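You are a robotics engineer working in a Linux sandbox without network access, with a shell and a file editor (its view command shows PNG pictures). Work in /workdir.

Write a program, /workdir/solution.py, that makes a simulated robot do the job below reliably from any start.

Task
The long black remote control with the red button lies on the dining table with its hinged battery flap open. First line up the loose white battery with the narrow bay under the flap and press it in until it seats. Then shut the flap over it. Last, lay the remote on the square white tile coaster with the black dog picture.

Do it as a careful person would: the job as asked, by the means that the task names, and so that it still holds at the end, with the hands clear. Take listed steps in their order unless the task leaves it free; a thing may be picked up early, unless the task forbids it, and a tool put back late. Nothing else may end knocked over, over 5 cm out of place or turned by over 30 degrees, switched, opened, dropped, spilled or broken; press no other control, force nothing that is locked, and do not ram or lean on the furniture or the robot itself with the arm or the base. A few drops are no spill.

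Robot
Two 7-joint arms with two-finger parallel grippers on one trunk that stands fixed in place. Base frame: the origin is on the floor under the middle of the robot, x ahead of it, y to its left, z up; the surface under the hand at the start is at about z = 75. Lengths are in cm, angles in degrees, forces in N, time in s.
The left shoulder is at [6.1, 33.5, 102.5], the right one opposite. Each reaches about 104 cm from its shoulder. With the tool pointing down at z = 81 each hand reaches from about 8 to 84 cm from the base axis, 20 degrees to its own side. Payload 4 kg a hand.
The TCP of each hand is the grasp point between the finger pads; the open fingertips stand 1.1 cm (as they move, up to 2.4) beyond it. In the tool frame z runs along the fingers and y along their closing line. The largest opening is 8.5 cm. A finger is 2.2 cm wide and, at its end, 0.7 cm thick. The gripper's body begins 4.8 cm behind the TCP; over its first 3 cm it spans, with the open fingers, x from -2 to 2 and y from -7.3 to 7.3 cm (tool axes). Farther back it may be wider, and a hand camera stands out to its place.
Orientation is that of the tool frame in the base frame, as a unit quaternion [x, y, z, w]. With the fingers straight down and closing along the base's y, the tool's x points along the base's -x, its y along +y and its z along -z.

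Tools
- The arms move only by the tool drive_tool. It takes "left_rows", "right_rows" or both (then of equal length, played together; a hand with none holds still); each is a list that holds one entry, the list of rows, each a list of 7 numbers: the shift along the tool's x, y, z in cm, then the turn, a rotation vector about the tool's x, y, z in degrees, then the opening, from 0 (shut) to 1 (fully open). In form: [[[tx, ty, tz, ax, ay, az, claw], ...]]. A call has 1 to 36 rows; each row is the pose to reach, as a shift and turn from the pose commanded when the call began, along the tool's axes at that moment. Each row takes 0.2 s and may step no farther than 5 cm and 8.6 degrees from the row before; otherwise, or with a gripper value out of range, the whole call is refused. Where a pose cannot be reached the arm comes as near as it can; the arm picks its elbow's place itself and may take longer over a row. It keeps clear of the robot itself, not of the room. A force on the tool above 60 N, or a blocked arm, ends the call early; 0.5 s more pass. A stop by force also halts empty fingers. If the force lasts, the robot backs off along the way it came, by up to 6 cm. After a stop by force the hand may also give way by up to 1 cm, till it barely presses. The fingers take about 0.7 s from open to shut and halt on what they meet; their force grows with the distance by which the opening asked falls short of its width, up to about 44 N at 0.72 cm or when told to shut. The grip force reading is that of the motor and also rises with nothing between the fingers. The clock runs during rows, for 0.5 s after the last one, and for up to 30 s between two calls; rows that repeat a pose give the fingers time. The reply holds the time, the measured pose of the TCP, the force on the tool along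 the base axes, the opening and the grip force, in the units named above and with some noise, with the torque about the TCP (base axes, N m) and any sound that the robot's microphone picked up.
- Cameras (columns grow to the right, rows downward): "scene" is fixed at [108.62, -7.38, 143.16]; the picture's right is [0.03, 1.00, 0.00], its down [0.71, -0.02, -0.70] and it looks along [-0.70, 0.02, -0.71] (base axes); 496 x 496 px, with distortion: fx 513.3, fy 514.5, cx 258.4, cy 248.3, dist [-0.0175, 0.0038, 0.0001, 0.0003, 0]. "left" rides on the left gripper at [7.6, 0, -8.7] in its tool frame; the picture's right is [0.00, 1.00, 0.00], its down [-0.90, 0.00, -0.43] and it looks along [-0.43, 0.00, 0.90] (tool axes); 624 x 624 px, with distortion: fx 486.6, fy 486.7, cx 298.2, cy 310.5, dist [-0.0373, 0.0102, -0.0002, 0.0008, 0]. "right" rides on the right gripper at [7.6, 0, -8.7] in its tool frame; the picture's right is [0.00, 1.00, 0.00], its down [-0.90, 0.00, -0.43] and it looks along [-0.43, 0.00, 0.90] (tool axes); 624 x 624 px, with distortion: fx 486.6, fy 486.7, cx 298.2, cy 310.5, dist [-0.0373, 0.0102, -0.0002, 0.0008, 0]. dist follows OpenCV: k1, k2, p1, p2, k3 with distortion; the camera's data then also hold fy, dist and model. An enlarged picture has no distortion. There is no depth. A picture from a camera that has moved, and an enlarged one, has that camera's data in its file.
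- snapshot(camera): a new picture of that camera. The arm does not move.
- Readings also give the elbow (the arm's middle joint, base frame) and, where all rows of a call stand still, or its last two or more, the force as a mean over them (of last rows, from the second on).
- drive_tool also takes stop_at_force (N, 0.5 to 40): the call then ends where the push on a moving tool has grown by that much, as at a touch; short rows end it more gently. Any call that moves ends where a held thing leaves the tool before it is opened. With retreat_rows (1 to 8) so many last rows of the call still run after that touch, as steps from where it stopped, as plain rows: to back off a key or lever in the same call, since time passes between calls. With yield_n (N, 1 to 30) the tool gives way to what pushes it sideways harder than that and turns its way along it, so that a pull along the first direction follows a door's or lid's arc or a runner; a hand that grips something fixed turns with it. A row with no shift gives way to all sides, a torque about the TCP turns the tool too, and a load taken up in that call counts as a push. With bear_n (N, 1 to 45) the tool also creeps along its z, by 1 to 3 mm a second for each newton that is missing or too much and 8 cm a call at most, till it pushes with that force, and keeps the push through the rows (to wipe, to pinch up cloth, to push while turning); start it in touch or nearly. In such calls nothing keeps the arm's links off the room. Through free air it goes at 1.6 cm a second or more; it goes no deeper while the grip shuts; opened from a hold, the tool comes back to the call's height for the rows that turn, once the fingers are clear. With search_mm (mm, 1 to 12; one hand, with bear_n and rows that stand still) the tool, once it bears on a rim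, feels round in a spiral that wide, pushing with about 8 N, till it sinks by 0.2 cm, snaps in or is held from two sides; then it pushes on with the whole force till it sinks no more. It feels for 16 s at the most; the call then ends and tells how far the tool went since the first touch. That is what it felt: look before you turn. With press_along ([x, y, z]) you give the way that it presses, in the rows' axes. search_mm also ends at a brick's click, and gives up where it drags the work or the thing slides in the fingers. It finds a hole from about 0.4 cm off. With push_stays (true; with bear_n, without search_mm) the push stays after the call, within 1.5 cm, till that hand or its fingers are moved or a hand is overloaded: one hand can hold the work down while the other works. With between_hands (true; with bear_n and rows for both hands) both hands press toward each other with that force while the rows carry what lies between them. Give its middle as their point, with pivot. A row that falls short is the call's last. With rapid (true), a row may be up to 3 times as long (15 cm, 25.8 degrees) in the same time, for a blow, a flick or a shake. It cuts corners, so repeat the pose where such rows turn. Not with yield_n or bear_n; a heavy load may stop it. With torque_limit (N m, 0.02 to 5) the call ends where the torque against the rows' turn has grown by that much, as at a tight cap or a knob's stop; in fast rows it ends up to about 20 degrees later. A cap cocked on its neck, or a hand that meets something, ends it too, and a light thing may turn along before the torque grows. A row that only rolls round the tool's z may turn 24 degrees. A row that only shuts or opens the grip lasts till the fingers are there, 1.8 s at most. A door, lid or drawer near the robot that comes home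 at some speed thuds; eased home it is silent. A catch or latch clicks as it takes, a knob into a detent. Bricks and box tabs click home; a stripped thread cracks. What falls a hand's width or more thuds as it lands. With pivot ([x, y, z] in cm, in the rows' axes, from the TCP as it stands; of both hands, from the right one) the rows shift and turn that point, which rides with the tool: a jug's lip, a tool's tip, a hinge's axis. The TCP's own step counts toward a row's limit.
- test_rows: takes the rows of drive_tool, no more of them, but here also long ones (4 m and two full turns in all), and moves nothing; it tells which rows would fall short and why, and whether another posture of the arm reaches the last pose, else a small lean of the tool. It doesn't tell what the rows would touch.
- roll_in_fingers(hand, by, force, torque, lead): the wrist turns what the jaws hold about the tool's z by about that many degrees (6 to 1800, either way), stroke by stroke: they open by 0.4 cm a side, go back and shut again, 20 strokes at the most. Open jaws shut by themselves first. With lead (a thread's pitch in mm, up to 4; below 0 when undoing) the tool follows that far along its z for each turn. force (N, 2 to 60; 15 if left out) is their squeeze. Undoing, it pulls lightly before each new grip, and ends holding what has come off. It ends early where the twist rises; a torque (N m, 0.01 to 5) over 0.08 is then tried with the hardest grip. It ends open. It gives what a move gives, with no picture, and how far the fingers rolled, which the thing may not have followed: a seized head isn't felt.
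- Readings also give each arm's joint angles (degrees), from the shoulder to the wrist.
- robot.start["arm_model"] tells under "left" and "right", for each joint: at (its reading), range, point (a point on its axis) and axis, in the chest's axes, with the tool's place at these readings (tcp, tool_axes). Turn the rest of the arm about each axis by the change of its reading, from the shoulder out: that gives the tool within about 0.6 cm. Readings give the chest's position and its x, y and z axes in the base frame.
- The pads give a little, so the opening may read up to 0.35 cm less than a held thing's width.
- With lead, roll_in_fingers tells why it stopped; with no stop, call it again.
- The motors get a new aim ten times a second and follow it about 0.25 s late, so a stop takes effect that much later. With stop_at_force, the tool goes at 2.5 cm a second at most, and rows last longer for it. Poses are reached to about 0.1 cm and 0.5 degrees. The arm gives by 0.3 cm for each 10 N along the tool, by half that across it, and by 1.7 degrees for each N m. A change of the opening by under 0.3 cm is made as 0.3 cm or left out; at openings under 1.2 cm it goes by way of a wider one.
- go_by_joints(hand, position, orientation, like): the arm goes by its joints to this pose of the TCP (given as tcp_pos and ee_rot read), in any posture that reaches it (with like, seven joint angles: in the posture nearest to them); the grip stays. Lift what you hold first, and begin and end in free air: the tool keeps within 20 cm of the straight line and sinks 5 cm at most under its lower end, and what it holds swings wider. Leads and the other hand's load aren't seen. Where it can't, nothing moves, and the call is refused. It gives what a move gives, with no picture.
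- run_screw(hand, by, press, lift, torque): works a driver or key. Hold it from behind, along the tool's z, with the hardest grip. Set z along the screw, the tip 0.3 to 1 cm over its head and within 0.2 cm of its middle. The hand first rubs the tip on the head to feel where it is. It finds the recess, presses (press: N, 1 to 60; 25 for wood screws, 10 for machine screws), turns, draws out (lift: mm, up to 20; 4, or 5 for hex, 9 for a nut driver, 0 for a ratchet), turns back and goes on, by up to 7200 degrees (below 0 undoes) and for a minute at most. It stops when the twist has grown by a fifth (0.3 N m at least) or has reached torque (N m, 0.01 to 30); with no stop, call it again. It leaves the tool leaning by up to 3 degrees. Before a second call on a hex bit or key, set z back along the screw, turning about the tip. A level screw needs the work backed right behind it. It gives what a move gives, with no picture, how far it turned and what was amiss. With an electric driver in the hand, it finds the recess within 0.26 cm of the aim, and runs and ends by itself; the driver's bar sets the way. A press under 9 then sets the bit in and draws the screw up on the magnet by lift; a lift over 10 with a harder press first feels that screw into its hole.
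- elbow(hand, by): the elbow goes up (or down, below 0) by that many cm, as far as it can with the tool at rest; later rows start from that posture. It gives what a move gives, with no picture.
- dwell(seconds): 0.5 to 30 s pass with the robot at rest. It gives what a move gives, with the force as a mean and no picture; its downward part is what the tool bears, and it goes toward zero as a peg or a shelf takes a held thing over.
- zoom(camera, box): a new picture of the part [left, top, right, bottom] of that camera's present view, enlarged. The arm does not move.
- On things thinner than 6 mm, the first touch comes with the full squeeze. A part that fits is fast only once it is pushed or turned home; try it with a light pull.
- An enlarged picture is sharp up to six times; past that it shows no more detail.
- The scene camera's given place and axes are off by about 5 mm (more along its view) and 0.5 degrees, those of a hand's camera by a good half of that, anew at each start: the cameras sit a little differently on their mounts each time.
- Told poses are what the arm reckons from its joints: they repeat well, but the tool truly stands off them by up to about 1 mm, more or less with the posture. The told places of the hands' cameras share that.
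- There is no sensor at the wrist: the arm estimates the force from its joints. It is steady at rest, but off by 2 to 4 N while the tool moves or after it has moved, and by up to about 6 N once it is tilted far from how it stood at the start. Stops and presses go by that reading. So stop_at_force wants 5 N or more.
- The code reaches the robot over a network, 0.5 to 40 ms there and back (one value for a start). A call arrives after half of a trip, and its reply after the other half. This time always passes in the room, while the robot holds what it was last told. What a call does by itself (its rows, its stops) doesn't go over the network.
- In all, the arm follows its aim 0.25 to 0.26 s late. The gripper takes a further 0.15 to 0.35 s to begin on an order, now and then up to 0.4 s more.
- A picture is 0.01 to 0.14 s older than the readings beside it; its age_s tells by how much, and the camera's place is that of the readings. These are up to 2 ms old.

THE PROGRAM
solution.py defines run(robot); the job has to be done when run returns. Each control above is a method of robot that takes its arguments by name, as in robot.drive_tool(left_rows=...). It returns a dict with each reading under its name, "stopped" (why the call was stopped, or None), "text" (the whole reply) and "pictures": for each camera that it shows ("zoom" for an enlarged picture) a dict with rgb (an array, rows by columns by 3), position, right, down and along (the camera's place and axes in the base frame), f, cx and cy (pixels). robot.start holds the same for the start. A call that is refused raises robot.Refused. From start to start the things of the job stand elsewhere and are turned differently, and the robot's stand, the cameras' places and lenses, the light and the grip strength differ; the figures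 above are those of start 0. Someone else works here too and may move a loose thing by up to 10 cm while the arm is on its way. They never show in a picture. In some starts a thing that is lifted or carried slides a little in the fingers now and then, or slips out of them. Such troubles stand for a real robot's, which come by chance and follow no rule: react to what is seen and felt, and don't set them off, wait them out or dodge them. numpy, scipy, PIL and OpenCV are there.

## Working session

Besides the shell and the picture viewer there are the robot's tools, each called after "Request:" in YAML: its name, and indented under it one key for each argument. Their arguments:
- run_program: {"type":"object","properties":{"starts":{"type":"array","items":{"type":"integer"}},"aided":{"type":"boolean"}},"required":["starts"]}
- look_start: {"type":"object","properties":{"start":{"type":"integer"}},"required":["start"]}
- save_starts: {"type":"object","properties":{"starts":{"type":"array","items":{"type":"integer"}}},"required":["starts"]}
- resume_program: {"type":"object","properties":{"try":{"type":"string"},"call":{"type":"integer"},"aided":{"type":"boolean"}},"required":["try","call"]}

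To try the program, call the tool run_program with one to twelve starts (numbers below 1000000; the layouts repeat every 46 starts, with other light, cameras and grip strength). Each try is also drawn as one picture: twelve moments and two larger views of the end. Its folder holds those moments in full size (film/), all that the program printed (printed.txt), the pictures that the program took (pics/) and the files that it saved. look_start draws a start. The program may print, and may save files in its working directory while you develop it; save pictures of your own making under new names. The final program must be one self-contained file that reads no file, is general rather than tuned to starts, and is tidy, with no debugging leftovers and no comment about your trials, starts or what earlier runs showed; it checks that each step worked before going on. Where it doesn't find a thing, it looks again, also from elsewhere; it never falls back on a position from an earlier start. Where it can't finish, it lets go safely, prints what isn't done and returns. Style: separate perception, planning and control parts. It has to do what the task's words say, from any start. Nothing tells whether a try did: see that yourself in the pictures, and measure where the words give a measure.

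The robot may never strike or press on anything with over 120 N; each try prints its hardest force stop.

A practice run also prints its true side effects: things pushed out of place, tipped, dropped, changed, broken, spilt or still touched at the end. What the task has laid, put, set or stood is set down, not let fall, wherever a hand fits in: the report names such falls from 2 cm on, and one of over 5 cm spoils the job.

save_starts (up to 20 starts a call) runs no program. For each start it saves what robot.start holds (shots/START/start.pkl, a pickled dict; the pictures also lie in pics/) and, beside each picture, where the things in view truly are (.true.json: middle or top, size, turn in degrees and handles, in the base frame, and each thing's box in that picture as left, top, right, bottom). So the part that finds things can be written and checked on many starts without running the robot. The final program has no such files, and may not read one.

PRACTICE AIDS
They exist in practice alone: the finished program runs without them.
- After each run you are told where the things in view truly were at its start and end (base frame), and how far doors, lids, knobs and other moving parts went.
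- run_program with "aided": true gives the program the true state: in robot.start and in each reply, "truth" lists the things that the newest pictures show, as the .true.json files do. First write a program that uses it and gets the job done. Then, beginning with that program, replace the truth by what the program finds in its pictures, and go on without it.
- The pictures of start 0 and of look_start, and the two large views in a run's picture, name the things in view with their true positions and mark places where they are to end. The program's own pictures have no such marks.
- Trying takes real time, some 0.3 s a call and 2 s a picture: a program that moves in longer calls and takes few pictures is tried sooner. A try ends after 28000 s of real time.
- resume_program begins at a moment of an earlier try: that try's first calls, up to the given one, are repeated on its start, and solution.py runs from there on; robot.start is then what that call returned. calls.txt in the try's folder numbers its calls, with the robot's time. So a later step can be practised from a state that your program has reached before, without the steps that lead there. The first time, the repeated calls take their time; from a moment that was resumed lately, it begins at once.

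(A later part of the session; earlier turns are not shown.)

```bash
cd /workdir && cat src/c_plan.py
```

```text
# ======================================================================================
# Planning
# ======================================================================================

APPROACH = 9.0                           # a grip is looked at from this far back along the fingers
LEAST_ROOM, AMPLE_ROOM = 0.6, 2.5        # clearance that is needed, and that is enough
EASY = 0.8                               # most strain at a place of our own choosing
BATTERY_BITE = 0.3                       # how far the fingertips go below the battery's axis
BAY_LEAN = 15.0                          # the hand leans away from the open flap by this much
BATTERY_IN_BAY = frame(SEAT, X, BAY_LEAN)
BATTERY_BY_BAY = shifted(BATTERY_IN_BAY, (0.0, -2.2, 2.8))


class Arm:
    """What an arm can reach, from its model."""

    def __init__(self, start, name):
        model = start["arm_model"][name]
        shoulder, elbow, wrist = np.array(model["point"])[[1, 3, 5]]
        self.name = name
        self.shoulder = np.asarray(start["chest position"]) + shoulder @ np.asarray(start["chest axes"])
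        self.upper, self.fore, self.hand = (np.linalg.norm(b - a) for a, b in
                                            ((shoulder, elbow), (elbow, wrist), (wrist, model["tcp"])))
        self.span = self.upper + self.fore - 1.5
        self.roll_sign = -np.sign(np.dot(model["axis"][6], np.asarray(model["tool_axes"])[2]))

    def to_wrist(self, tools):
        return tools[..., :3, 3] - self.hand * tools[..., :3, 2] - self.shoulder

    def azimuth(self, tools):
        line = self.to_wrist(tools)
        return np.degrees(np.arctan2(line[..., 1], line[..., 0]))

    def roll(self, tools):
        """How far the hand is rolled from having its camera on the far side; about what the last joint reads."""
        x, z = tools[..., :3, 0], tools[..., :3, 2]
        level = x + x[..., 2:] / (1 - z[..., 2:]) * (z - Z)
        return wrap(np.degrees(np.arctan2(level[..., 1], level[..., 0])) - self.azimuth(tools))

    def heading(self, tools):
        return self.azimuth(tools) + self.roll(tools)

    def strain(self, tools):
        """0 for a comfortable pose, 1 at the limit of the arm's stretch, roll or wrist bend."""
        line = self.to_wrist(tools)
        stretch = np.linalg.norm(line, axis=-1)
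        fold = np.arccos(np.clip((stretch ** 2 + self.fore ** 2 - self.upper ** 2) / (2 * stretch * self.fore), -1, 1))
        pitch, azimuth = np.arcsin(line[..., 2] / stretch) - fold, np.radians(self.azimuth(tools))
        forearm = np.stack([np.cos(pitch) * np.cos(azimuth), np.cos(pitch) * np.sin(azimuth), np.sin(pitch)], -1)
        bend = np.degrees(np.arccos(np.clip(np.sum(forearm * tools[..., :3, 2], axis=-1), -1, 1)))
        return np.maximum(0.0, np.max([1 + (stretch - self.span) / 8, (40 - stretch) / 10,
                                       (np.abs(self.roll(tools)) - 70) / 70, (bend - 80) / 25], axis=0))

    def within_reach(self, tool):
        """The pose drawn in toward the shoulder as far as needed."""
        line = self.to_wrist(tool)
        excess = max(0.0, 1 - np.sqrt(self.span ** 2 - line[2] ** 2) / np.hypot(*line[:2]))
        return shifted(tool, -excess * line * (1, 1, 0))

    def blend(self, a, b, shares, turned=None, roll=None):
        """Poses part way from a to b, turning the way round that the wrist allows."""
        first = self.azimuth(a) + (self.roll(a) if roll is None else roll)
        last = self.heading(b)
        swing_a, swing_b = (Rotation.from_matrix(pointing(0, heading)[:3, :3].T @ tool[:3, :3]).as_rotvec(degrees=True)
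                            for tool, heading in ((a, first), (b, last)))
        return [pointing(a[:3, 3] + share * (b[:3, 3] - a[:3, 3]), first + part * (last - first))
                @ turn(swing_a + part * (swing_b - swing_a), 1.0)
                for share, part in zip(shares, shares if turned is None else turned)]

    def path(self, waypoints, step, angle, roll=None):
        """Poses through the waypoints, after the first, at most step cm and about angle degrees apart."""
        poses = []
        for a, b in zip(waypoints, waypoints[1:]):
            probe = [a] + self.blend(a, b, np.arange(1, 9) / 8, roll=roll)
            swept = 8 * max(turned_by(p, q) for p, q in zip(probe, probe[1:]))
            count = max(1, int(np.ceil(max(np.linalg.norm(b[:3, 3] - a[:3, 3]) / step, swept / angle))))
            poses += self.blend(a, b, np.arange(1, count + 1) / count, roll=roll)
            roll = None
        return poses


def turned_by(a, b):
    return np.degrees(np.arccos(np.clip((np.trace(a[:3, :3].T @ b[:3, :3]) - 1) / 2, -1, 1)))


@lru_cache(maxsize=None)
def gripper_cloud(gap):
    parts = gripper_shape(gap)
    return np.vstack([cloud(parts[:6], 0.4), cloud(parts[6:], 1.0)])


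def nearest(tree, points, radius=0.0):
    """Least clearance, up to AMPLE_ROOM, between the points and balls of this radius round those of a tree."""
    far = AMPLE_ROOM + radius
    if tree.n:
        points = points[np.all((points > tree.mins - far) & (points < tree.maxes + far), axis=1)]
    if not tree.n or not len(points):
        return AMPLE_ROOM
    return min(far, tree.query(points, distance_upper_bound=far)[0].min()) - radius


def cramped(room):
    """Cost of a small clearance."""
    return (1 - room / AMPLE_ROOM) ** 2 * 2


# ---- ways to hold and press the things -------------------------------------------------

@dataclass(frozen=True)
class Grip:
    name: tuple
    hold: np.ndarray                     # the tool in the thing's frame
    opening: float
    width: float
    lift: float                          # how high the thing is carried; 0 to drag it
    cost: float


def body_grips(flap):
    """Across the remote's width, upright or slanted from either end, wherever the flap leaves room."""
    own = cKDTree(cloud(remote_shape(flap), 0.3))
    for along, heading, tilt in itertools.product((1.0, 3.0, 5.0, 6.5, -2.3), (90, -90), (0, 15, 30, 42, 54)):
        hold = backed(pointing((0.0, along, 0.35 + 1.1 * sind(tilt)), heading, tilt), fingertip(REMOTE_WIDTH))
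        hand = np.vstack([carry(backed(hold, back), gripper_cloud(FULL_GAP)) for back in (-0.45, 1.5, 3.5, 6.0)])
        if nearest(own, hand[np.abs(hand[:, 0]) < 4.1]) > 0.8:
            yield Grip(("body", along, heading, tilt), hold, FULL_GAP, REMOTE_WIDTH, 2.5,
                       0.06 * abs(along - 1.0) + 0.012 * tilt)


def flap_grips(flap):
    """A pinch on the open flap's side, to draw in a remote whose body is out of reach."""
    for side, slant in itertools.product((1, -1), (25, 35, 45) if flap > 100 else ()):
        hold = np.eye(4)
        fingers, closing = np.array([side * sind(slant), cosd(slant), 0.0]), -side * Z
        hold[:3] = np.c_[np.cross(closing, fingers), closing, fingers, (-1.5 * side, -3.2, -0.75)]
        yield Grip(("flap", side, slant), backed(flap_frame(flap) @ hold, fingertip(1.7)), 4.3, 1.7, 0.0, 1.5)


@lru_cache(maxsize=None)
def remote_grips(flap):
    return [*body_grips(flap), *flap_grips(flap)]


def battery_grip(heading, tilt=0, lean=0):
    """Upright grips suit the bay; slanted ones only serve to fetch the battery."""
    drop = BATTERY_BITE - 1.1 * sind(tilt) + (0.1 if tilt else 0.0)
    hold = turn(X, lean) @ backed(pointing(-drop * Z, heading, tilt), fingertip(1.4))
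    return Grip(("battery", heading, tilt, lean), hold, 2.2 if lean else 2.8, 2 * BATTERY_RADIUS, 2.0,
                0.02 * tilt + 0.05 * abs(lean))


UPRIGHT_GRIPS = [battery_grip(heading) for heading in (0, 180)]
BATTERY_GRIPS = [battery_grip(*choice) for choice in itertools.product((0, 180), (0, 20, 35, 50), (0, 15, -15))]


def flap_push(angle, heading):
    """The shut hand in the remote's frame, with the edge of its fingertips on the flap at this angle."""
    return backed(pointing(carry(flap_frame(angle), (0.0, -4.2, 0.0)) + (0.0, 1.1, 0.1), heading), fingertip(0.0))


def behind_flap(heading):
    return backed(pointing((0.0, 2.0, 5.8), heading), fingertip(0.0))


def battery_push(height, heading):
    """The shut hand in the remote's frame, with its fingertips at this height over the bay."""
    return backed(pointing((0.0, SEAT[1] - 0.2, height), heading), fingertip(0.0))


def pressing_poses(heading):
    return np.array([shifted(behind_flap(heading), 5 * Z), behind_flap(heading), flap_push(60, heading),
                     flap_push(0, heading), battery_push(1.8, heading), battery_push(10.0, heading)])


def bay_poses(grip):
    return np.array([BATTERY_BY_BAY @ grip.hold, BATTERY_IN_BAY @ grip.hold, backed(BATTERY_IN_BAY @ grip.hold, 6.0)])


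# ---- choosing the hand, the grip, the place and the way --------------------------------

@dataclass(frozen=True)
class Plan:
    arm: Arm
    grip: Grip
    route: list                          # tool poses from the grip on
    goal: object = None                  # the thing as it is to lie


class Planner:
    """Plans for one scene. Each kind of plan comes as a series, the cheapest first."""

    def __init__(self, arms, scene, failures):
        self.arms, self.scene, self.failures = arms, scene, failures
        things = {"remote": scene.remote, "battery": scene.battery, "coaster": scene.coaster}
        self.trees = {name: cKDTree(cloud(thing.shape, 0.4) if thing else np.zeros((0, 3))) for name, thing in things.items()}
        self.trees["clutter"] = cKDTree(scene.clutter)

    def room(self, tool, points, ignore):
        """Clearance of points that ride with the tool, from all but the things named."""
        points = carry(tool, points)
        return min(nearest(tree, points, 0.5 if name == "clutter" else 0.0)
                   for name, tree in self.trees.items() if name not in ignore)

    def hand_room(self, tool, gap, ignore):
        """Clearance of the hand on its way down to a pose."""
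        way = [backed(tool, back) for back in (0, 2, 5, APPROACH)] + [shifted(backed(tool, APPROACH), 5 * Z)]
        return min(self.room(pose, gripper_cloud(gap), ignore) for pose in way)

    def grasps(self, thing, grips, ignore):
        """(cost, arm, grip) for each grip that an arm can take on the thing as it lies."""
        options = []
        for arm, grip in itertools.product(self.arms, grips):
            tool = thing.pose @ grip.hold
            strain = arm.strain(np.array([tool, backed(tool, 4.0)])).max()
            room = self.hand_room(tool, grip.opening, ignore) if strain <= 1 else 0.0
            if room >= LEAST_ROOM:
                options.append((grip.cost + strain ** 2 + cramped(room) + self.failures[arm.name, grip.name], arm, grip))
        return sorted(options, key=lambda option: option[0])

    def route(self, arm, start, end, lifts, points, ignore):
        """A low way between two tool poses: straight if that is clear, else round or over. (cost, poses) or None."""
        line = (end[:3, 3] - start[:3, 3]) * (1, 1, 0)
        sideways = np.cross(Z, line) / max(np.linalg.norm(line), 1e-6)
        bends = [(0.5, 0.5, 0), (0.6, 0.0, 0), (1.0, 0.0, 0), (0.4, 1.0, 0)]
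        bends += [(share, turned, side * aside) for aside in (6, 12, 18) for side in (1, -1)
                  for share, turned in ((0.5, 0.5), (0.8, 1.0), (0.3, 0.0))]
        best = None
        for lift, (share, turned, aside) in itertools.product(lifts, bends):
            cost = 0.25 * (lift - lifts[0]) + 0.03 * abs(aside) + 0.1 * abs(share - turned)
            if best and cost >= best[0] - 0.05:
                continue
            first, last = (shifted(pose, max(0.0, start[2, 3] + lift - pose[2, 3]) * Z) for pose in (start, end))
            middle = shifted(arm.blend(first, last, [share], [turned])[0], aside * sideways)
            poses = arm.path([first, middle, last, end], 2.0, 12.0)
            if arm.strain(np.array(poses)).max() > 1.03 or on_map(self.scene.inland, middle[:3, 3]) < 2.0 and aside:
                continue
            rooms = np.array(list(itertools.takewhile(lambda room: room >= LEAST_ROOM,
                                                      (self.room(pose, points, ignore) for pose in poses))))
            cost += 0.15 * cramped(rooms).sum()
            if len(rooms) == len(poses) and (best is None or cost < best[0]):
                best = cost, [start, first, middle, last, end]
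        return best

    def transfers(self, name, thing, grips, goals, costs):
        """Plans that carry a thing to one of the goals."""
        poses = np.array([goal.pose for goal in goals]).reshape(-1, 4, 4)
        options = []
        for cost, arm, grip in self.grasps(thing, grips, {name}):
            start, ends = thing.pose @ grip.hold, poses @ grip.hold
            strain = arm.strain(ends)
            effort = (np.linalg.norm(poses[:, :2, 3] - thing.pose[:2, 3], axis=1) * 0.015
                      + np.abs(arm.heading(ends) - arm.heading(start)) * 0.003) * (1 if grip.lift else 3)
            total = np.where(strain <= 1, cost + costs + strain ** 2 + effort, np.inf)
            options += [(total[k], arm, grip, goals[k]) for k in np.argsort(total)[:30:3] if np.isfinite(total[k])]
        plans = []
        for cost, arm, grip, goal in sorted(options, key=lambda option: option[0])[:80]:
            while plans and plans[0][0] < cost + 0.3:
                yield plans.pop(0)[1]
            ignore = {name, "coaster"} if goal.base or thing.base else {name}
            end = goal.pose @ grip.hold
            if self.hand_room(end, grip.opening, ignore) < LEAST_ROOM:
                continue
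            load = carry(inverse(thing.pose @ grip.hold), self.trees[name].data)
            lift = grip.lift + max(0.0, goal.base - thing.base)
            way = self.route(arm, thing.pose @ grip.hold, end, (lift, lift + 2.0) if grip.lift else (0.0,),
                             np.vstack([gripper_cloud(grip.width), load]), ignore)
            if way:
                plans = sorted(plans + [(cost + way[0], Plan(arm, grip, way[1], goal))], key=lambda entry: entry[0])
        yield from (plan for _, plan in plans)

    def battery_looks(self):
        """Plans that bring a hand's camera over the battery."""
        battery = self.scene.battery
        for _, arm, grip in self.grasps(battery, BATTERY_GRIPS, {"battery", "remote", "coaster"}):
            yield Plan(arm, grip, [backed(battery.pose @ grip.hold, APPROACH)])

    def supported(self, remote):
        """Does the remote lie flat on the table, with table under the places that get pressed?"""
        return remote.base == 0 and on_map(self.scene.inland, carry(remote.pose, SEAT - 2 * Y)) > 0.5

    def insertions(self):
        """Plans that take the battery to the bay, with its plus end to the plus contact."""
        remote, battery = self.scene.remote, self.scene.battery
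        if not self.supported(remote) or nearest(self.trees["coaster"], self.trees["remote"].data) < 0.3:
            return
        for _, arm, grip in self.grasps(battery, UPRIGHT_GRIPS, {"battery"}):
            if self.bay_is_free(remote, arm, grip):
                start, (beside, seated, _) = battery.pose @ grip.hold, remote.pose @ bay_poses(grip)
                load = carry(inverse(grip.hold), cloud(BATTERY_SHAPE))
                way = self.route(arm, start, beside, (3.0, 6.0, 9.0), np.vstack([gripper_cloud(grip.width), load]), {"battery"})
                if way:
                    yield Plan(arm, grip, way[1] + [seated])

    def bay_is_free(self, remote, arm, grip):
        tools = remote.pose @ bay_poses(grip)
        return arm.strain(tools).max() <= 1 and all(
            self.room(tool, gripper_cloud(2.2), {"battery", "remote"}) >= LEAST_ROOM for tool in tools[:3])

    def presses(self, remote=None):
        """Plans that bring a shut hand upright over the bay and the flap."""
        remote = remote or self.scene.remote
        options = []
        for arm, heading in itertools.product(self.arms if self.supported(remote) else (), (90, -90)):
            tools, grip = remote.pose @ pressing_poses(heading), Grip(("press", heading), behind_flap(heading), 0, 0, 0, 0)
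            strain = arm.strain(tools).max()
            if strain <= 1 and min(self.room(tool, gripper_cloud(0.0), {"battery", "remote", "coaster"}) for tool in tools) >= LEAST_ROOM:
                options.append((strain + self.failures[arm.name, grip.name], Plan(arm, grip, list(tools), heading)))
        return [plan for _, plan in sorted(options, key=lambda option: option[0])]

    def layings(self):
        """Plans that lay the remote on the middle of the coaster."""
        remote, goals = self.scene.remote, self.on_coaster()
        grips = [grip for grip in remote_grips(round(remote.flap, -1)) if grip.lift]
        return self.transfers("remote", remote, grips, goals, np.zeros(len(goals)))

    def on_coaster(self):
        coaster = self.scene.coaster
        return [replace(self.scene.remote, x=coaster.x, y=coaster.y, yaw=yaw, base=COASTER_HEIGHT) for yaw in range(0, 360, 10)]

    def free_places(self, thing, outline, margins, yaw_step):
        """Places on the bare table for a thing with this outline, with a cost for lying near anything."""
        grid = table_grid(0.5, 1.0)
        room = self.scene.inland - 2.0
        for name, margin in margins.items():
            if self.trees[name].n:
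                flat = cKDTree(self.trees[name].data[:, :2])
                room = np.minimum(room, flat.query(grid[..., :2], distance_upper_bound=20.0)[0].clip(0, 20) - margin)
        spots = grid[::2, ::2][room[::2, ::2] > 0]
        spots = spots[np.min([np.linalg.norm(spots - arm.shoulder, axis=1) - arm.span for arm in self.arms], axis=0) < 12]
        goals, costs = [], []
        for yaw in range(0, 360, yaw_step):
            least = on_map(room, spots[:, None] + carry(turn(Z, yaw), outline)).min(axis=1)
            goals += [replace(thing, x=x, y=y, yaw=yaw, base=0.0) for x, y, _ in spots[least > 0]]
            costs += list(0.1 * np.maximum(0, 4 - least[least > 0]))
        return goals, np.array(costs)

    def remote_moves(self, to_insert, to_shut):
        """Plans that move the remote to where the steps still to come can be done, or else nearer to there."""
        remote, battery = self.scene.remote, self.scene.battery
        outline = patch(np.eye(4), (-REMOTE_WIDTH / 2, REMOTE_WIDTH / 2), (-REMOTE_LENGTH / 2, REMOTE_LENGTH / 2), 0, 5)
        goals, costs = self.free_places(remote, outline, {"clutter": 4.0, "battery": 5.0, "coaster": 2.5}, 15)
        poses = np.array([goal.pose for goal in goals]).reshape(-1, 1, 4, 4)

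        def least_strain(choices):
            strain = np.min([arm.strain(poses @ holds).max(axis=1) + cost for arm, holds, cost in choices]
                            or [np.zeros(len(goals))], axis=0)
            return np.where(strain <= EASY, strain ** 2, 3 + np.minimum(strain, 4) / 2)

        ends = np.array([goal.pose for goal in self.on_coaster()])
        finals = [(arm, grip.hold[None], grip.cost) for arm, grip in itertools.product(self.arms, remote_grips(0))
                  if grip.cost < 0.5 and arm.strain(ends @ grip.hold).min() <= EASY]
        costs = costs + least_strain(finals) * (0.5 if to_shut else 1.0)
        if to_shut:
            costs += least_strain([(arm, pressing_poses(heading)[[0, 3]], 0.0) for arm in self.arms for heading in (90, -90)])
        if to_insert:
            picks = self.grasps(battery, UPRIGHT_GRIPS, {"battery", "remote"})
            costs += least_strain([(arm, bay_poses(grip), 0.0) for _, arm, grip in picks])
            bays = poses[:, 0] @ BATTERY_BY_BAY
            toward = (battery.pose[:3, 3] - bays[:, :3, 3]) * (1, 1, 0)
            costs += 0.025 * np.linalg.norm(toward, axis=1) + 0.03 * np.maximum(0, np.sum(toward * poses[:, 0, :3, 1], axis=1))
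        same = np.array([apart(goal, remote) < 3 and abs(wrap(goal.yaw - remote.yaw)) < 20 for goal in goals], bool)
        return self.transfers("remote", remote, remote_grips(round(remote.flap / 3) * 3), goals, np.where(same, np.inf, costs))

    def battery_moves(self):
        """Plans that move the battery to where an upright hand can take it."""
        battery = self.scene.battery
        outline = patch(np.eye(4), (-2.5, 2.5), (-0.7, 0.7), 0, 2)
        goals, costs = self.free_places(battery, outline, {"clutter": 7.0, "remote": 6.0, "coaster": 4.0}, 30)
        poses = np.array([goal.pose for goal in goals]).reshape(-1, 4, 4)
        strain = np.min([arm.strain(poses @ grip.hold) for arm in self.arms for grip in UPRIGHT_GRIPS], axis=0)
        return self.transfers("battery", battery, BATTERY_GRIPS, goals, np.where(strain <= EASY, costs + strain, np.inf))
```

```bash
cd /workdir && cat src/d_act.py dev/hook.py
```

```text
# ======================================================================================
# Control
# ======================================================================================

TRAVEL_Z = TABLE_Z + CLUTTER_TOP + 5.0
TRAVEL, CARRY, CREEP = (4.0, 6.5), (1.2, 4.0), (0.15, 1.0)      # cm and degrees per row
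MOST_ROUNDS = 16


class Hand:
    """One arm with its gripper and camera."""

    def __init__(self, robot, name):
        self.robot, self.name, self.arm = robot, name, Arm(robot.start, name)
        self.reading = robot.start
        self.opening = self.gap
        self.sounds = ""
        self.mount = camera_mount(View(robot.start["pictures"][name], self.pose, self.gap))

    @property
    def pose(self):
        pose = frame(self.reading[self.name + "_tcp_pos"])
        pose[:3, :3] = Rotation.from_quat(self.reading[self.name + "_ee_rot"]).as_matrix()
        return pose

    @property
    def gap(self):
        return self.reading[self.name + "_finger_gap"]

    @property
    def roll(self):
        """The present roll, counted the way round that the last joint is wound."""
        joint = self.arm.roll_sign * self.reading[self.name + "_joint angles"][6]
        return joint + wrap(self.arm.roll(self.pose) - joint)

    @property
    def tip_height(self):
        """Height of the lowest point of the fingertips over the table."""
        return carry(self.pose, np.vstack(pad_shape(self.gap)))[:, 2].min() - TABLE_Z

    @property
    def holding(self):
        return self.opening == 0 and self.gap > 0.6

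    def rows(self, poses):
        rows, before, here = [], np.zeros(3), inverse(self.pose)
        for pose in poses:
            step = here @ pose
            short = Rotation.from_matrix(step[:3, :3]).as_rotvec(degrees=True)
            long = short * (1 - 360 / max(np.linalg.norm(short), 1e-9)) if short.any() else short
            before = min(short, long, key=lambda option: np.linalg.norm(option - before))
            rows.append([float(value) for value in (*step[:3, 3], *before, self.opening / FULL_GAP)])
        return {self.name + "_rows": [rows]}

    def drive(self, poses, **options):
        """One call through these poses. False if it was stopped."""
        self.reading = self.robot.drive_tool(**self.rows(poses), **options)
        self.sounds += str(self.reading.get("heard") or "")
        return not self.reading["stopped"]

    def follow(self, waypoints, pace, **options):
        """Go through the waypoints and settle. False if the move was stopped."""
        poses = self.arm.path([self.pose, *waypoints], *pace, roll=self.roll)
        poses = [self.arm.within_reach(pose) if pace == TRAVEL else pose for pose in poses]
        return all(self.drive(part + part[-1:] * 2, **options)
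                   for part in (poses[k:k + 22] for k in range(0, len(poses), 22)))

    def move(self, *waypoints, pace=CARRY, **options):
        if not self.follow(waypoints, pace, **options):
            raise Trouble(f"the {self.name} hand was stopped on its way")
        if np.linalg.norm(self.pose[:3, 3] - waypoints[-1][:3, 3]) > 1.5 or turned_by(self.pose, waypoints[-1]) > 6:
            raise Trouble(f"the {self.name} hand did not get to its place")

    def way_to(self, goal):
        """Waypoints to a pose over the top of everything, unless it is close by."""
        if np.linalg.norm(self.pose[:3, 3] - goal[:3, 3]) < 3 and turned_by(self.pose, goal) < 15:
            return [goal]
        return [self.arm.within_reach(shifted(pose, max(0.0, TRAVEL_Z - pose[2, 3]) * Z)) for pose in (self.pose, goal)] + [goal]

    def travel(self, goal, opening=FULL_GAP):
        way = self.way_to(self.arm.within_reach(goal))
        if self.pose[2, 3] < TRAVEL_Z - 1 and len(way) > 1:
            self.move(way.pop(0), pace=TRAVEL)
        self.opening = opening
        self.move(*way, pace=TRAVEL)

    def can_follow(self, waypoints):
        """Ask the arm whether it gets through the waypoints without falling short."""
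        way = [self.pose, *self.way_to(self.arm.within_reach(backed(waypoints[0], APPROACH))), *waypoints]
        poses = next(poses for poses in (self.arm.path(way, 60.0, angle, self.roll) for angle in (20, 35, 60, 90)) if len(poses) <= 36)
        try:
            return not any("fall short" in key for key in self.robot.test_rows(**self.rows(poses)))
        except self.robot.Refused:
            return True

    def set_opening(self, opening):
        self.opening = opening
        self.drive([self.pose] * 2)

    def touch_down(self, depth, force):
        """Creep straight down by at most depth. True if something stopped the hand."""
        return not self.follow([shifted(self.pose, -depth * Z)], CREEP, stop_at_force=force)

    def press_down(self, forces, sound):
        """Press straight down, harder each time, until the sound is heard. True if it was."""
        for force in forces:
            if sound not in self.sounds:
                self.drive([self.pose] * 8, bear_n=force, press_along=[float(v) for v in -self.pose[2, :3]])
        return sound in self.sounds

    def release(self, opening):
        """Open the fingers and draw them back gently."""
        self.set_opening(opening)
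        self.follow([backed(self.pose, 3.0)], (0.5, 2.0))
        self.follow([self.arm.within_reach(backed(self.pose, APPROACH - 3.0))], CARRY)

    def look(self, around=None, radius=None):
        """A view from this hand's camera; enlarged to this radius round a place, if one is given."""
        self.reading = self.robot.snapshot(camera=self.name)
        picture = self.reading["pictures"][self.name]
        if self.mount is None and self.gap > FULL_GAP - 0.1:
            self.mount = camera_mount(View(picture, self.pose, self.gap))
        view = View(picture, self.pose, self.gap, self.mount)
        if around is None:
            return view
        half = min(radius * view.scale(around), min(view.rgb.shape[:2]) / 2 - 1)
        centre = np.clip(view.project(around), half, np.array(view.rgb.shape[1::-1]) - 1 - half)
        zoomed = self.robot.zoom(camera=self.name, box=[int(edge) for edge in (*(centre - half), *(centre + half))])
        return View(zoomed["pictures"]["zoom"], self.pose, self.gap, self.mount)


def lookouts(name):
    """Poses from which a hand looks at the table: ahead, from the side (where it also waits), and spare ones."""
    side = 1 if name == "left" else -1
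    return [pointing((55, side * 18, 115), 0, 38), pointing((54, side * 38, 104), side * 130, -22),
            pointing((66, side * 8, 108), side * -20, 20), pointing((58, side * 32, 110), side * 15, 15)]


class Job:
    """Looks, takes the next step that the scene calls for, checks it, and looks again."""

    def __init__(self, robot):
        self.robot = robot
        self.hands = {name: Hand(robot, name) for name in HANDS}
        self.failures = Counter()
        self.scene = self.plan = None
        self.oriented = None             # the battery as last seen with its plus end known
        self.in_bay = self.seated = self.latched = False

    # ---- looking ----

    def scene_view(self):
        return View(self.robot.snapshot(camera="scene")["pictures"]["scene"])

    def look_round(self, stops):
        views = []
        for hand in sorted(self.hands.values(), key=lambda hand: hand.pose[2, 3]):
            for stop in stops:
                hand.travel(lookouts(hand.name)[stop])
                views.append(hand.look())
        return views + [self.scene_view()]

    def survey(self, thorough):
        views = self.look_round((0, 2, 3, 1) if thorough else (0, 1))
        self.scene = read_scene(views, not self.in_bay, self.scene)

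    # ---- shared moves ----

    def choose(self, plans):
        """The first of the plans that its arm can follow, or None."""
        for plan in itertools.islice(plans, 12):
            if self.hands[plan.arm.name].can_follow(plan.route):
                return plan
        return None

    def begin(self, plan, pose, opening):
        """Clear the other hand away and bring the plan's hand to a pose."""
        self.plan = plan
        for hand in self.hands.values():
            if hand.name != plan.arm.name and np.linalg.norm(hand.pose[:3, 3] - lookouts(hand.name)[1][:3, 3]) > 2:
                hand.travel(lookouts(hand.name)[1])
        hand = self.hands[plan.arm.name]
        hand.travel(pose, opening)
        return hand

    def shut_on(self, hand, grip, name):
        hand.set_opening(0.0)
        if abs(hand.gap - grip.width) > 0.45:
            hand.release(grip.opening)
            raise Trouble(f"the grip on the {name} missed")

    def take_remote(self, plan):
        remote, grip = self.scene.remote, plan.grip
        hand = self.begin(plan, backed(remote.pose @ grip.hold, APPROACH), grip.opening)
        remote = refind_remote(hand.look(), remote)
        hand.move(backed(remote.pose @ grip.hold, 4.0))
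        remote = refind_remote(hand.look(), remote)
        hand.move(backed(remote.pose @ grip.hold, 3.0), remote.pose @ grip.hold, pace=(0.4, 2.0), stop_at_force=8)
        self.shut_on(hand, grip, "remote control")
        return hand

    def take_battery(self, plan):
        battery, grip = self.scene.battery, plan.grip
        hand = self.begin(plan, backed(battery.pose @ grip.hold, APPROACH), grip.opening)
        battery = refind_battery(hand.look(), battery)
        hand.move(backed(battery.pose @ grip.hold, 2.5))
        battery = refind_battery(hand.look(), battery)
        hand.move(backed(battery.pose @ grip.hold, 1.8), battery.pose @ grip.hold, pace=(0.3, 2.0), stop_at_force=8)
        if hand.touch_down(1.0, 6) and abs(hand.tip_height) < 0.5:
            battery = replace(battery, base=hand.tip_height)
        hand.move(battery.pose @ grip.hold)
        self.shut_on(hand, grip, "battery")
        return hand

    def convey(self, hand, waypoints, **options):
        """Carry what the hand holds through the waypoints."""
        arrived = hand.follow(waypoints, CARRY, **options)
        if not hand.holding:
            raise Trouble("the thing slipped out of the fingers")
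        if not arrived:
            raise Trouble("the hand was stopped while carrying")

    def set_down(self, hand, opening):
        hand.touch_down(TRAVEL_Z - TABLE_Z, 9)
        hand.release(opening)

    def let_go(self):
        """Put down whatever a hand still holds, and draw low hands back."""
        for hand in self.hands.values():
            if hand.holding:
                self.set_down(hand, min(hand.gap + 1.4, FULL_GAP))
            elif hand.tip_height < 5.0:
                hand.follow([backed(hand.pose, 6.0)], (0.5, 2.0), stop_at_force=15)

    # ---- the steps ----

    def move_remote(self, plan):
        print(f"Moving the remote control with the {plan.arm.name} hand.")
        hand = self.take_remote(plan)
        self.convey(hand, plan.route[1:-1], **({} if plan.grip.lift else {"stop_at_force": 15}))
        if plan.grip.lift:
            hand.touch_down(plan.route[-2][2, 3] - plan.route[-1][2, 3] + 1.5, 9)
        hand.release(plan.grip.opening)

    def move_battery(self, plan):
        print(f"Moving the battery with the {plan.arm.name} hand.")
        hand = self.take_battery(plan)
        self.convey(hand, plan.route[1:-1])
        self.set_down(hand, plan.grip.opening)

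    def orient_battery(self, planner):
        """Find out which end of the battery is plus, unless it lies as it did when that was seen."""
        battery, known = self.scene.battery, self.oriented
        if known and apart(known, battery) < 1.0 and abs(sind(known.yaw - battery.yaw)) < 0.2:
            self.scene = replace(self.scene, battery=known)
            return
        plan = self.choose(planner.battery_looks())
        if plan is None:
            raise Trouble("no hand gets over the battery")
        hand = self.begin(plan, plan.route[0], plan.grip.opening)
        battery = refind_battery(hand.look(), battery)
        view = hand.look(battery.pose[:3, 3], 4.0)
        self.oriented = with_polarity(view, refind_battery(view, battery))
        self.scene = replace(self.scene, battery=self.oriented)

    def line_up(self, hand, remote, grasp, offset):
        """Look at the held battery and the bay, and bring the battery to this offset from its seat."""
        view = hand.look()
        grasp, fit = battery_in_hand(view, grasp)
        if fit.match < 0.45 or abs(grasp[0, 3]) > 1.3 or abs(grasp[2, 0]) > sind(12):
            raise Trouble("the battery sits badly in the fingers")
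        remote = refind_remote(view, remote, view.cover(placed(BATTERY_SHAPE, view.tool @ grasp), 0.2))
        self.convey(hand, [remote.pose @ shifted(BATTERY_IN_BAY, offset) @ inverse(grasp)], stop_at_force=8)
        return remote, grasp

    def enter_bay(self, hand, grasp):
        """Lower the held battery until it stands between the contacts."""
        remote, grasp = self.line_up(hand, self.scene.remote, grasp, (0.0, -0.3, 2.0))
        for aside in (0.0, 0.0, 0.25, -0.25):
            remote, grasp = self.line_up(hand, remote, grasp, (aside, 0.0, 1.5))
            hand.touch_down(1.6, 6)
            if hand.holding and carry(inverse(remote.pose) @ hand.pose, grasp[:3, 3])[2] < SEAT[2] + 0.9:
                return
            self.convey(hand, [shifted(hand.pose, 0.8 * Z)])
        raise Trouble("the battery does not enter the bay")

    def insert_battery(self, plan):
        print(f"Putting the battery into the bay with the {plan.arm.name} hand.")
        hand = self.take_battery(plan)
        self.convey(hand, plan.route[1:-1])
        hand.sounds = ""
        try:
            self.enter_bay(hand, inverse(plan.grip.hold))
        except Trouble:
            if hand.holding:
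                self.convey(hand, plan.route[-2:0:-1], stop_at_force=12)
            raise
        self.seated, self.in_bay = hand.press_down((18,), "snap"), True
        hand.release(2.0)

    def close_bay(self, plan):
        """Check the battery, press it home if it has not snapped in, then shut the flap."""
        remote, heading = self.scene.remote, plan.goal
        hand = self.begin(plan, remote.pose @ battery_push(10.0, heading), 0.0)
        view = hand.look()
        remote = refind_remote(view, remote)
        if remote.flap > 90 and not battery_in_bay(view, remote):
            self.in_bay = self.seated = False
            raise Trouble("the battery is not in the bay")
        if not self.seated:
            print("Pressing the battery home.")
            hand.sounds = ""
            hand.move(remote.pose @ battery_push(3.2, heading), stop_at_force=8)
            hand.touch_down(1.8, 6)
            self.seated = hand.press_down((20, 32, 45), "snap") or hand.tip_height < SEAT[2] + BATTERY_RADIUS + 0.2
            hand.move(remote.pose @ battery_push(10.0, heading))
            if not self.seated:
                raise Trouble("the battery does not seat")
            remote = refind_remote(hand.look(), remote)
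        print(f"Shutting the flap with the {plan.arm.name} hand.")
        hand.sounds = ""
        start = remote.pose @ (behind_flap(heading) if remote.flap > 70 else flap_push(remote.flap + 25, heading))
        hand.move(shifted(start, (hand.pose[2, 3] - start[2, 3]) * Z))
        arc = [remote.pose @ flap_push(angle, heading) for angle in range(120, 5, -8) if angle < remote.flap + 20]
        hand.move(start, *arc, pace=(0.5, 2.0), stop_at_force=15)
        hand.touch_down(1.2, 6)
        self.latched = hand.press_down((20, 32, 45), "click") or hand.tip_height < HINGE[2] + 0.15
        hand.move(shifted(hand.pose, 6 * Z))
        if not self.latched:
            raise Trouble("the flap does not latch")

    def lay_remote(self, plan):
        print(f"Laying the remote control on the coaster with the {plan.arm.name} hand.")
        hand = self.take_remote(plan)
        self.convey(hand, plan.route[1:-1])
        hand.touch_down(plan.route[-2][2, 3] - plan.route[-1][2, 3] + 2.0, 9)
        hand.release(plan.grip.opening)

    # ---- the order of the steps ----

    def planner(self):
        return Planner([hand.arm for hand in self.hands.values()], self.scene, self.failures)

    def choices(self):
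        """(step, plans) in the order in which they are to be tried."""
        if not self.in_bay:
            self.orient_battery(self.planner())
        planner = self.planner()
        if not self.in_bay:
            if planner.presses():
                yield self.insert_battery, planner.insertions()
            if planner.grasps(self.scene.battery, UPRIGHT_GRIPS, {"battery", "remote"}):
                yield self.move_remote, planner.remote_moves(to_insert=True, to_shut=True)
            yield self.move_battery, planner.battery_moves()
        elif not self.latched:
            yield self.close_bay, planner.presses()
        else:
            yield self.lay_remote, planner.layings()
        yield self.move_remote, planner.remote_moves(to_insert=False, to_shut=not self.latched)

    def take_next_step(self):
        for step, plans in self.choices():
            plan = self.choose(plans)
            if plan:
                return step(plan)
        raise Trouble("no way to go on is in sight")

    def left_to_do(self):
        done = {"seat the battery": self.seated, "shut the flap": self.latched,
                "lay the remote control on the coaster": self.latched and self.scene.on_coaster}
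        return [step for step in done if not done[step]]

    def run(self):
        thorough = False
        for _ in range(MOST_ROUNDS):
            self.plan = None
            try:
                self.survey(thorough)
                self.latched &= self.scene.remote.flap < 25
                if not self.left_to_do():
                    print("Done: the battery is seated, the flap is shut and the remote control lies on the coaster.")
                    return
                self.take_next_step()
                thorough = False
            except (Trouble, self.robot.Refused) as trouble:
                print(f"Trouble: {trouble}.")
                self.let_go()
                if self.plan:
                    self.failures[self.plan.arm.name, self.plan.grip.name] += 0.25
                elif thorough:
                    break
                thorough = self.plan is None
        print("Not done:", "; ".join(self.left_to_do()))


def run(robot):
    Job(robot).run()


# ---------------- development hooks (not part of the final program) ----------------
import pickle as _pk, time as _tm
_N = [0]; _T = {}
def _truth(o):
    t = o.get("truth")
    if t:
        for x in (t["things"] if isinstance(t, dict) else t): _T[x["name"]] = x
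def _brief():
    return {k[-6:]: (t["centre"], t.get("yaw"), t.get("tilt")) if "now" not in t else t["now"] for k, t in _T.items() if k in ("battery", "remote control", "remote control battery flap", "tile coaster")}
_log = open("log.txt", "w")
def _say(*a): print(*a, file=_log, flush=True)
_vinit = View.__init__
def _v(self, picture, tool=None, gap=None, mount=None):
    _vinit(self, picture, tool, gap, mount); _N[0] += 1; self.n = _N[0]
    _pk.dump((picture, tool, gap, mount), open(f"v{self.n:03d}.pkl", "wb"))
View.__init__ = _v
_look = Hand.look
def _l(self, *a):
    v = _look(self, *a); _T.clear(); _truth(self.reading); _say("  look", v.n, self.name, _brief()); return v
Hand.look = _l
_drive = Hand.drive
def _d(self, poses, **o):
    r = _drive(self, poses, **o); q = self.reading; h = self.name
    _say(f"  t={q['t']} {h[0]} n={len(poses)} { {k: v for k, v in o.items() if k != 'press_along'} } p={q[h+'_tcp_pos']} err={(self.pose[:3,3]-poses[-1][:3,3]).round(2)} {turned_by(self.pose, poses[-1]):.1f} F={q[h+'_ft_force']} gap={self.gap} g={q[h+'_gripper_force']} tip={self.tip_height:.2f} j={[round(x) for x in q[h+'_joint angles']]}",
         [k[:90] + (": " + str(q[k])[:150]) for k in q if not k.startswith(("left_", "right_", "chest")) and "allow" not in k and k not in ("t", "text", "stopped", "truth", "pictures")] or "")
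    return r
Hand.drive = _d
def _wrap(name, fmt):
    f = globals()[name]
    def g(*a, **k):
        r = f(*a, **k); _say("   ", name, fmt(a, r)); return r
    globals()[name] = g
def _th(t): return t and type(t).__name__[0] + str([round(float(v), 2) for v in t.__dict__.values()])
_wrap("read_scene", lambda a, r: f"{_th(r.remote)} {_th(r.battery)} {_th(r.coaster)} views {[v.n for v in a[0]]}")
_wrap("shows_plus_end", lambda a, r: round(r, 3))
_wrap("battery_in_hand", lambda a, r: f"{r[0][:3,3].round(2)} pitch {np.degrees(np.arcsin(r[0][2,0])):.1f} m{r[1].match:.2f} s{r[1].seen:.2f}")
_ft = fit_thing
def _close(name):
    f = globals()[name]
    def g(*a, **k):
        def spy(*b, **kk):
            t, fit = _ft(*b, **kk); _say("   ", name, a[0].n, _th(t), f"m{fit.match:.2f} s{fit.seen:.2f}"); return t, fit
        globals()["fit_thing"] = spy
        try: return f(*a, **k)
        finally: globals()["fit_thing"] = _ft
    globals()[name] = g
for _n in ("refind_remote", "refind_battery", "battery_in_bay"): _close(_n)
_cf = Hand.can_follow
def _c(self, w):
    r = _cf(self, w)
    if not r: _say("   refused plan", self.name)
    return r
Hand.can_follow = _c
_begin = Job.begin
def _b(self, plan, *a):
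    _say("PLAN", plan.arm.name, plan.grip.name, _th(plan.goal) if hasattr(plan.goal, "x") else plan.goal, [p[:3, 3].round(1).tolist() for p in plan.route]); return _begin(self, plan, *a)
Job.begin = _b
_pr = print
def print(*a, **k):
    _pr(*a, **k)
    if "file" not in k: _pr("##", *a, file=_log, flush=True)
```

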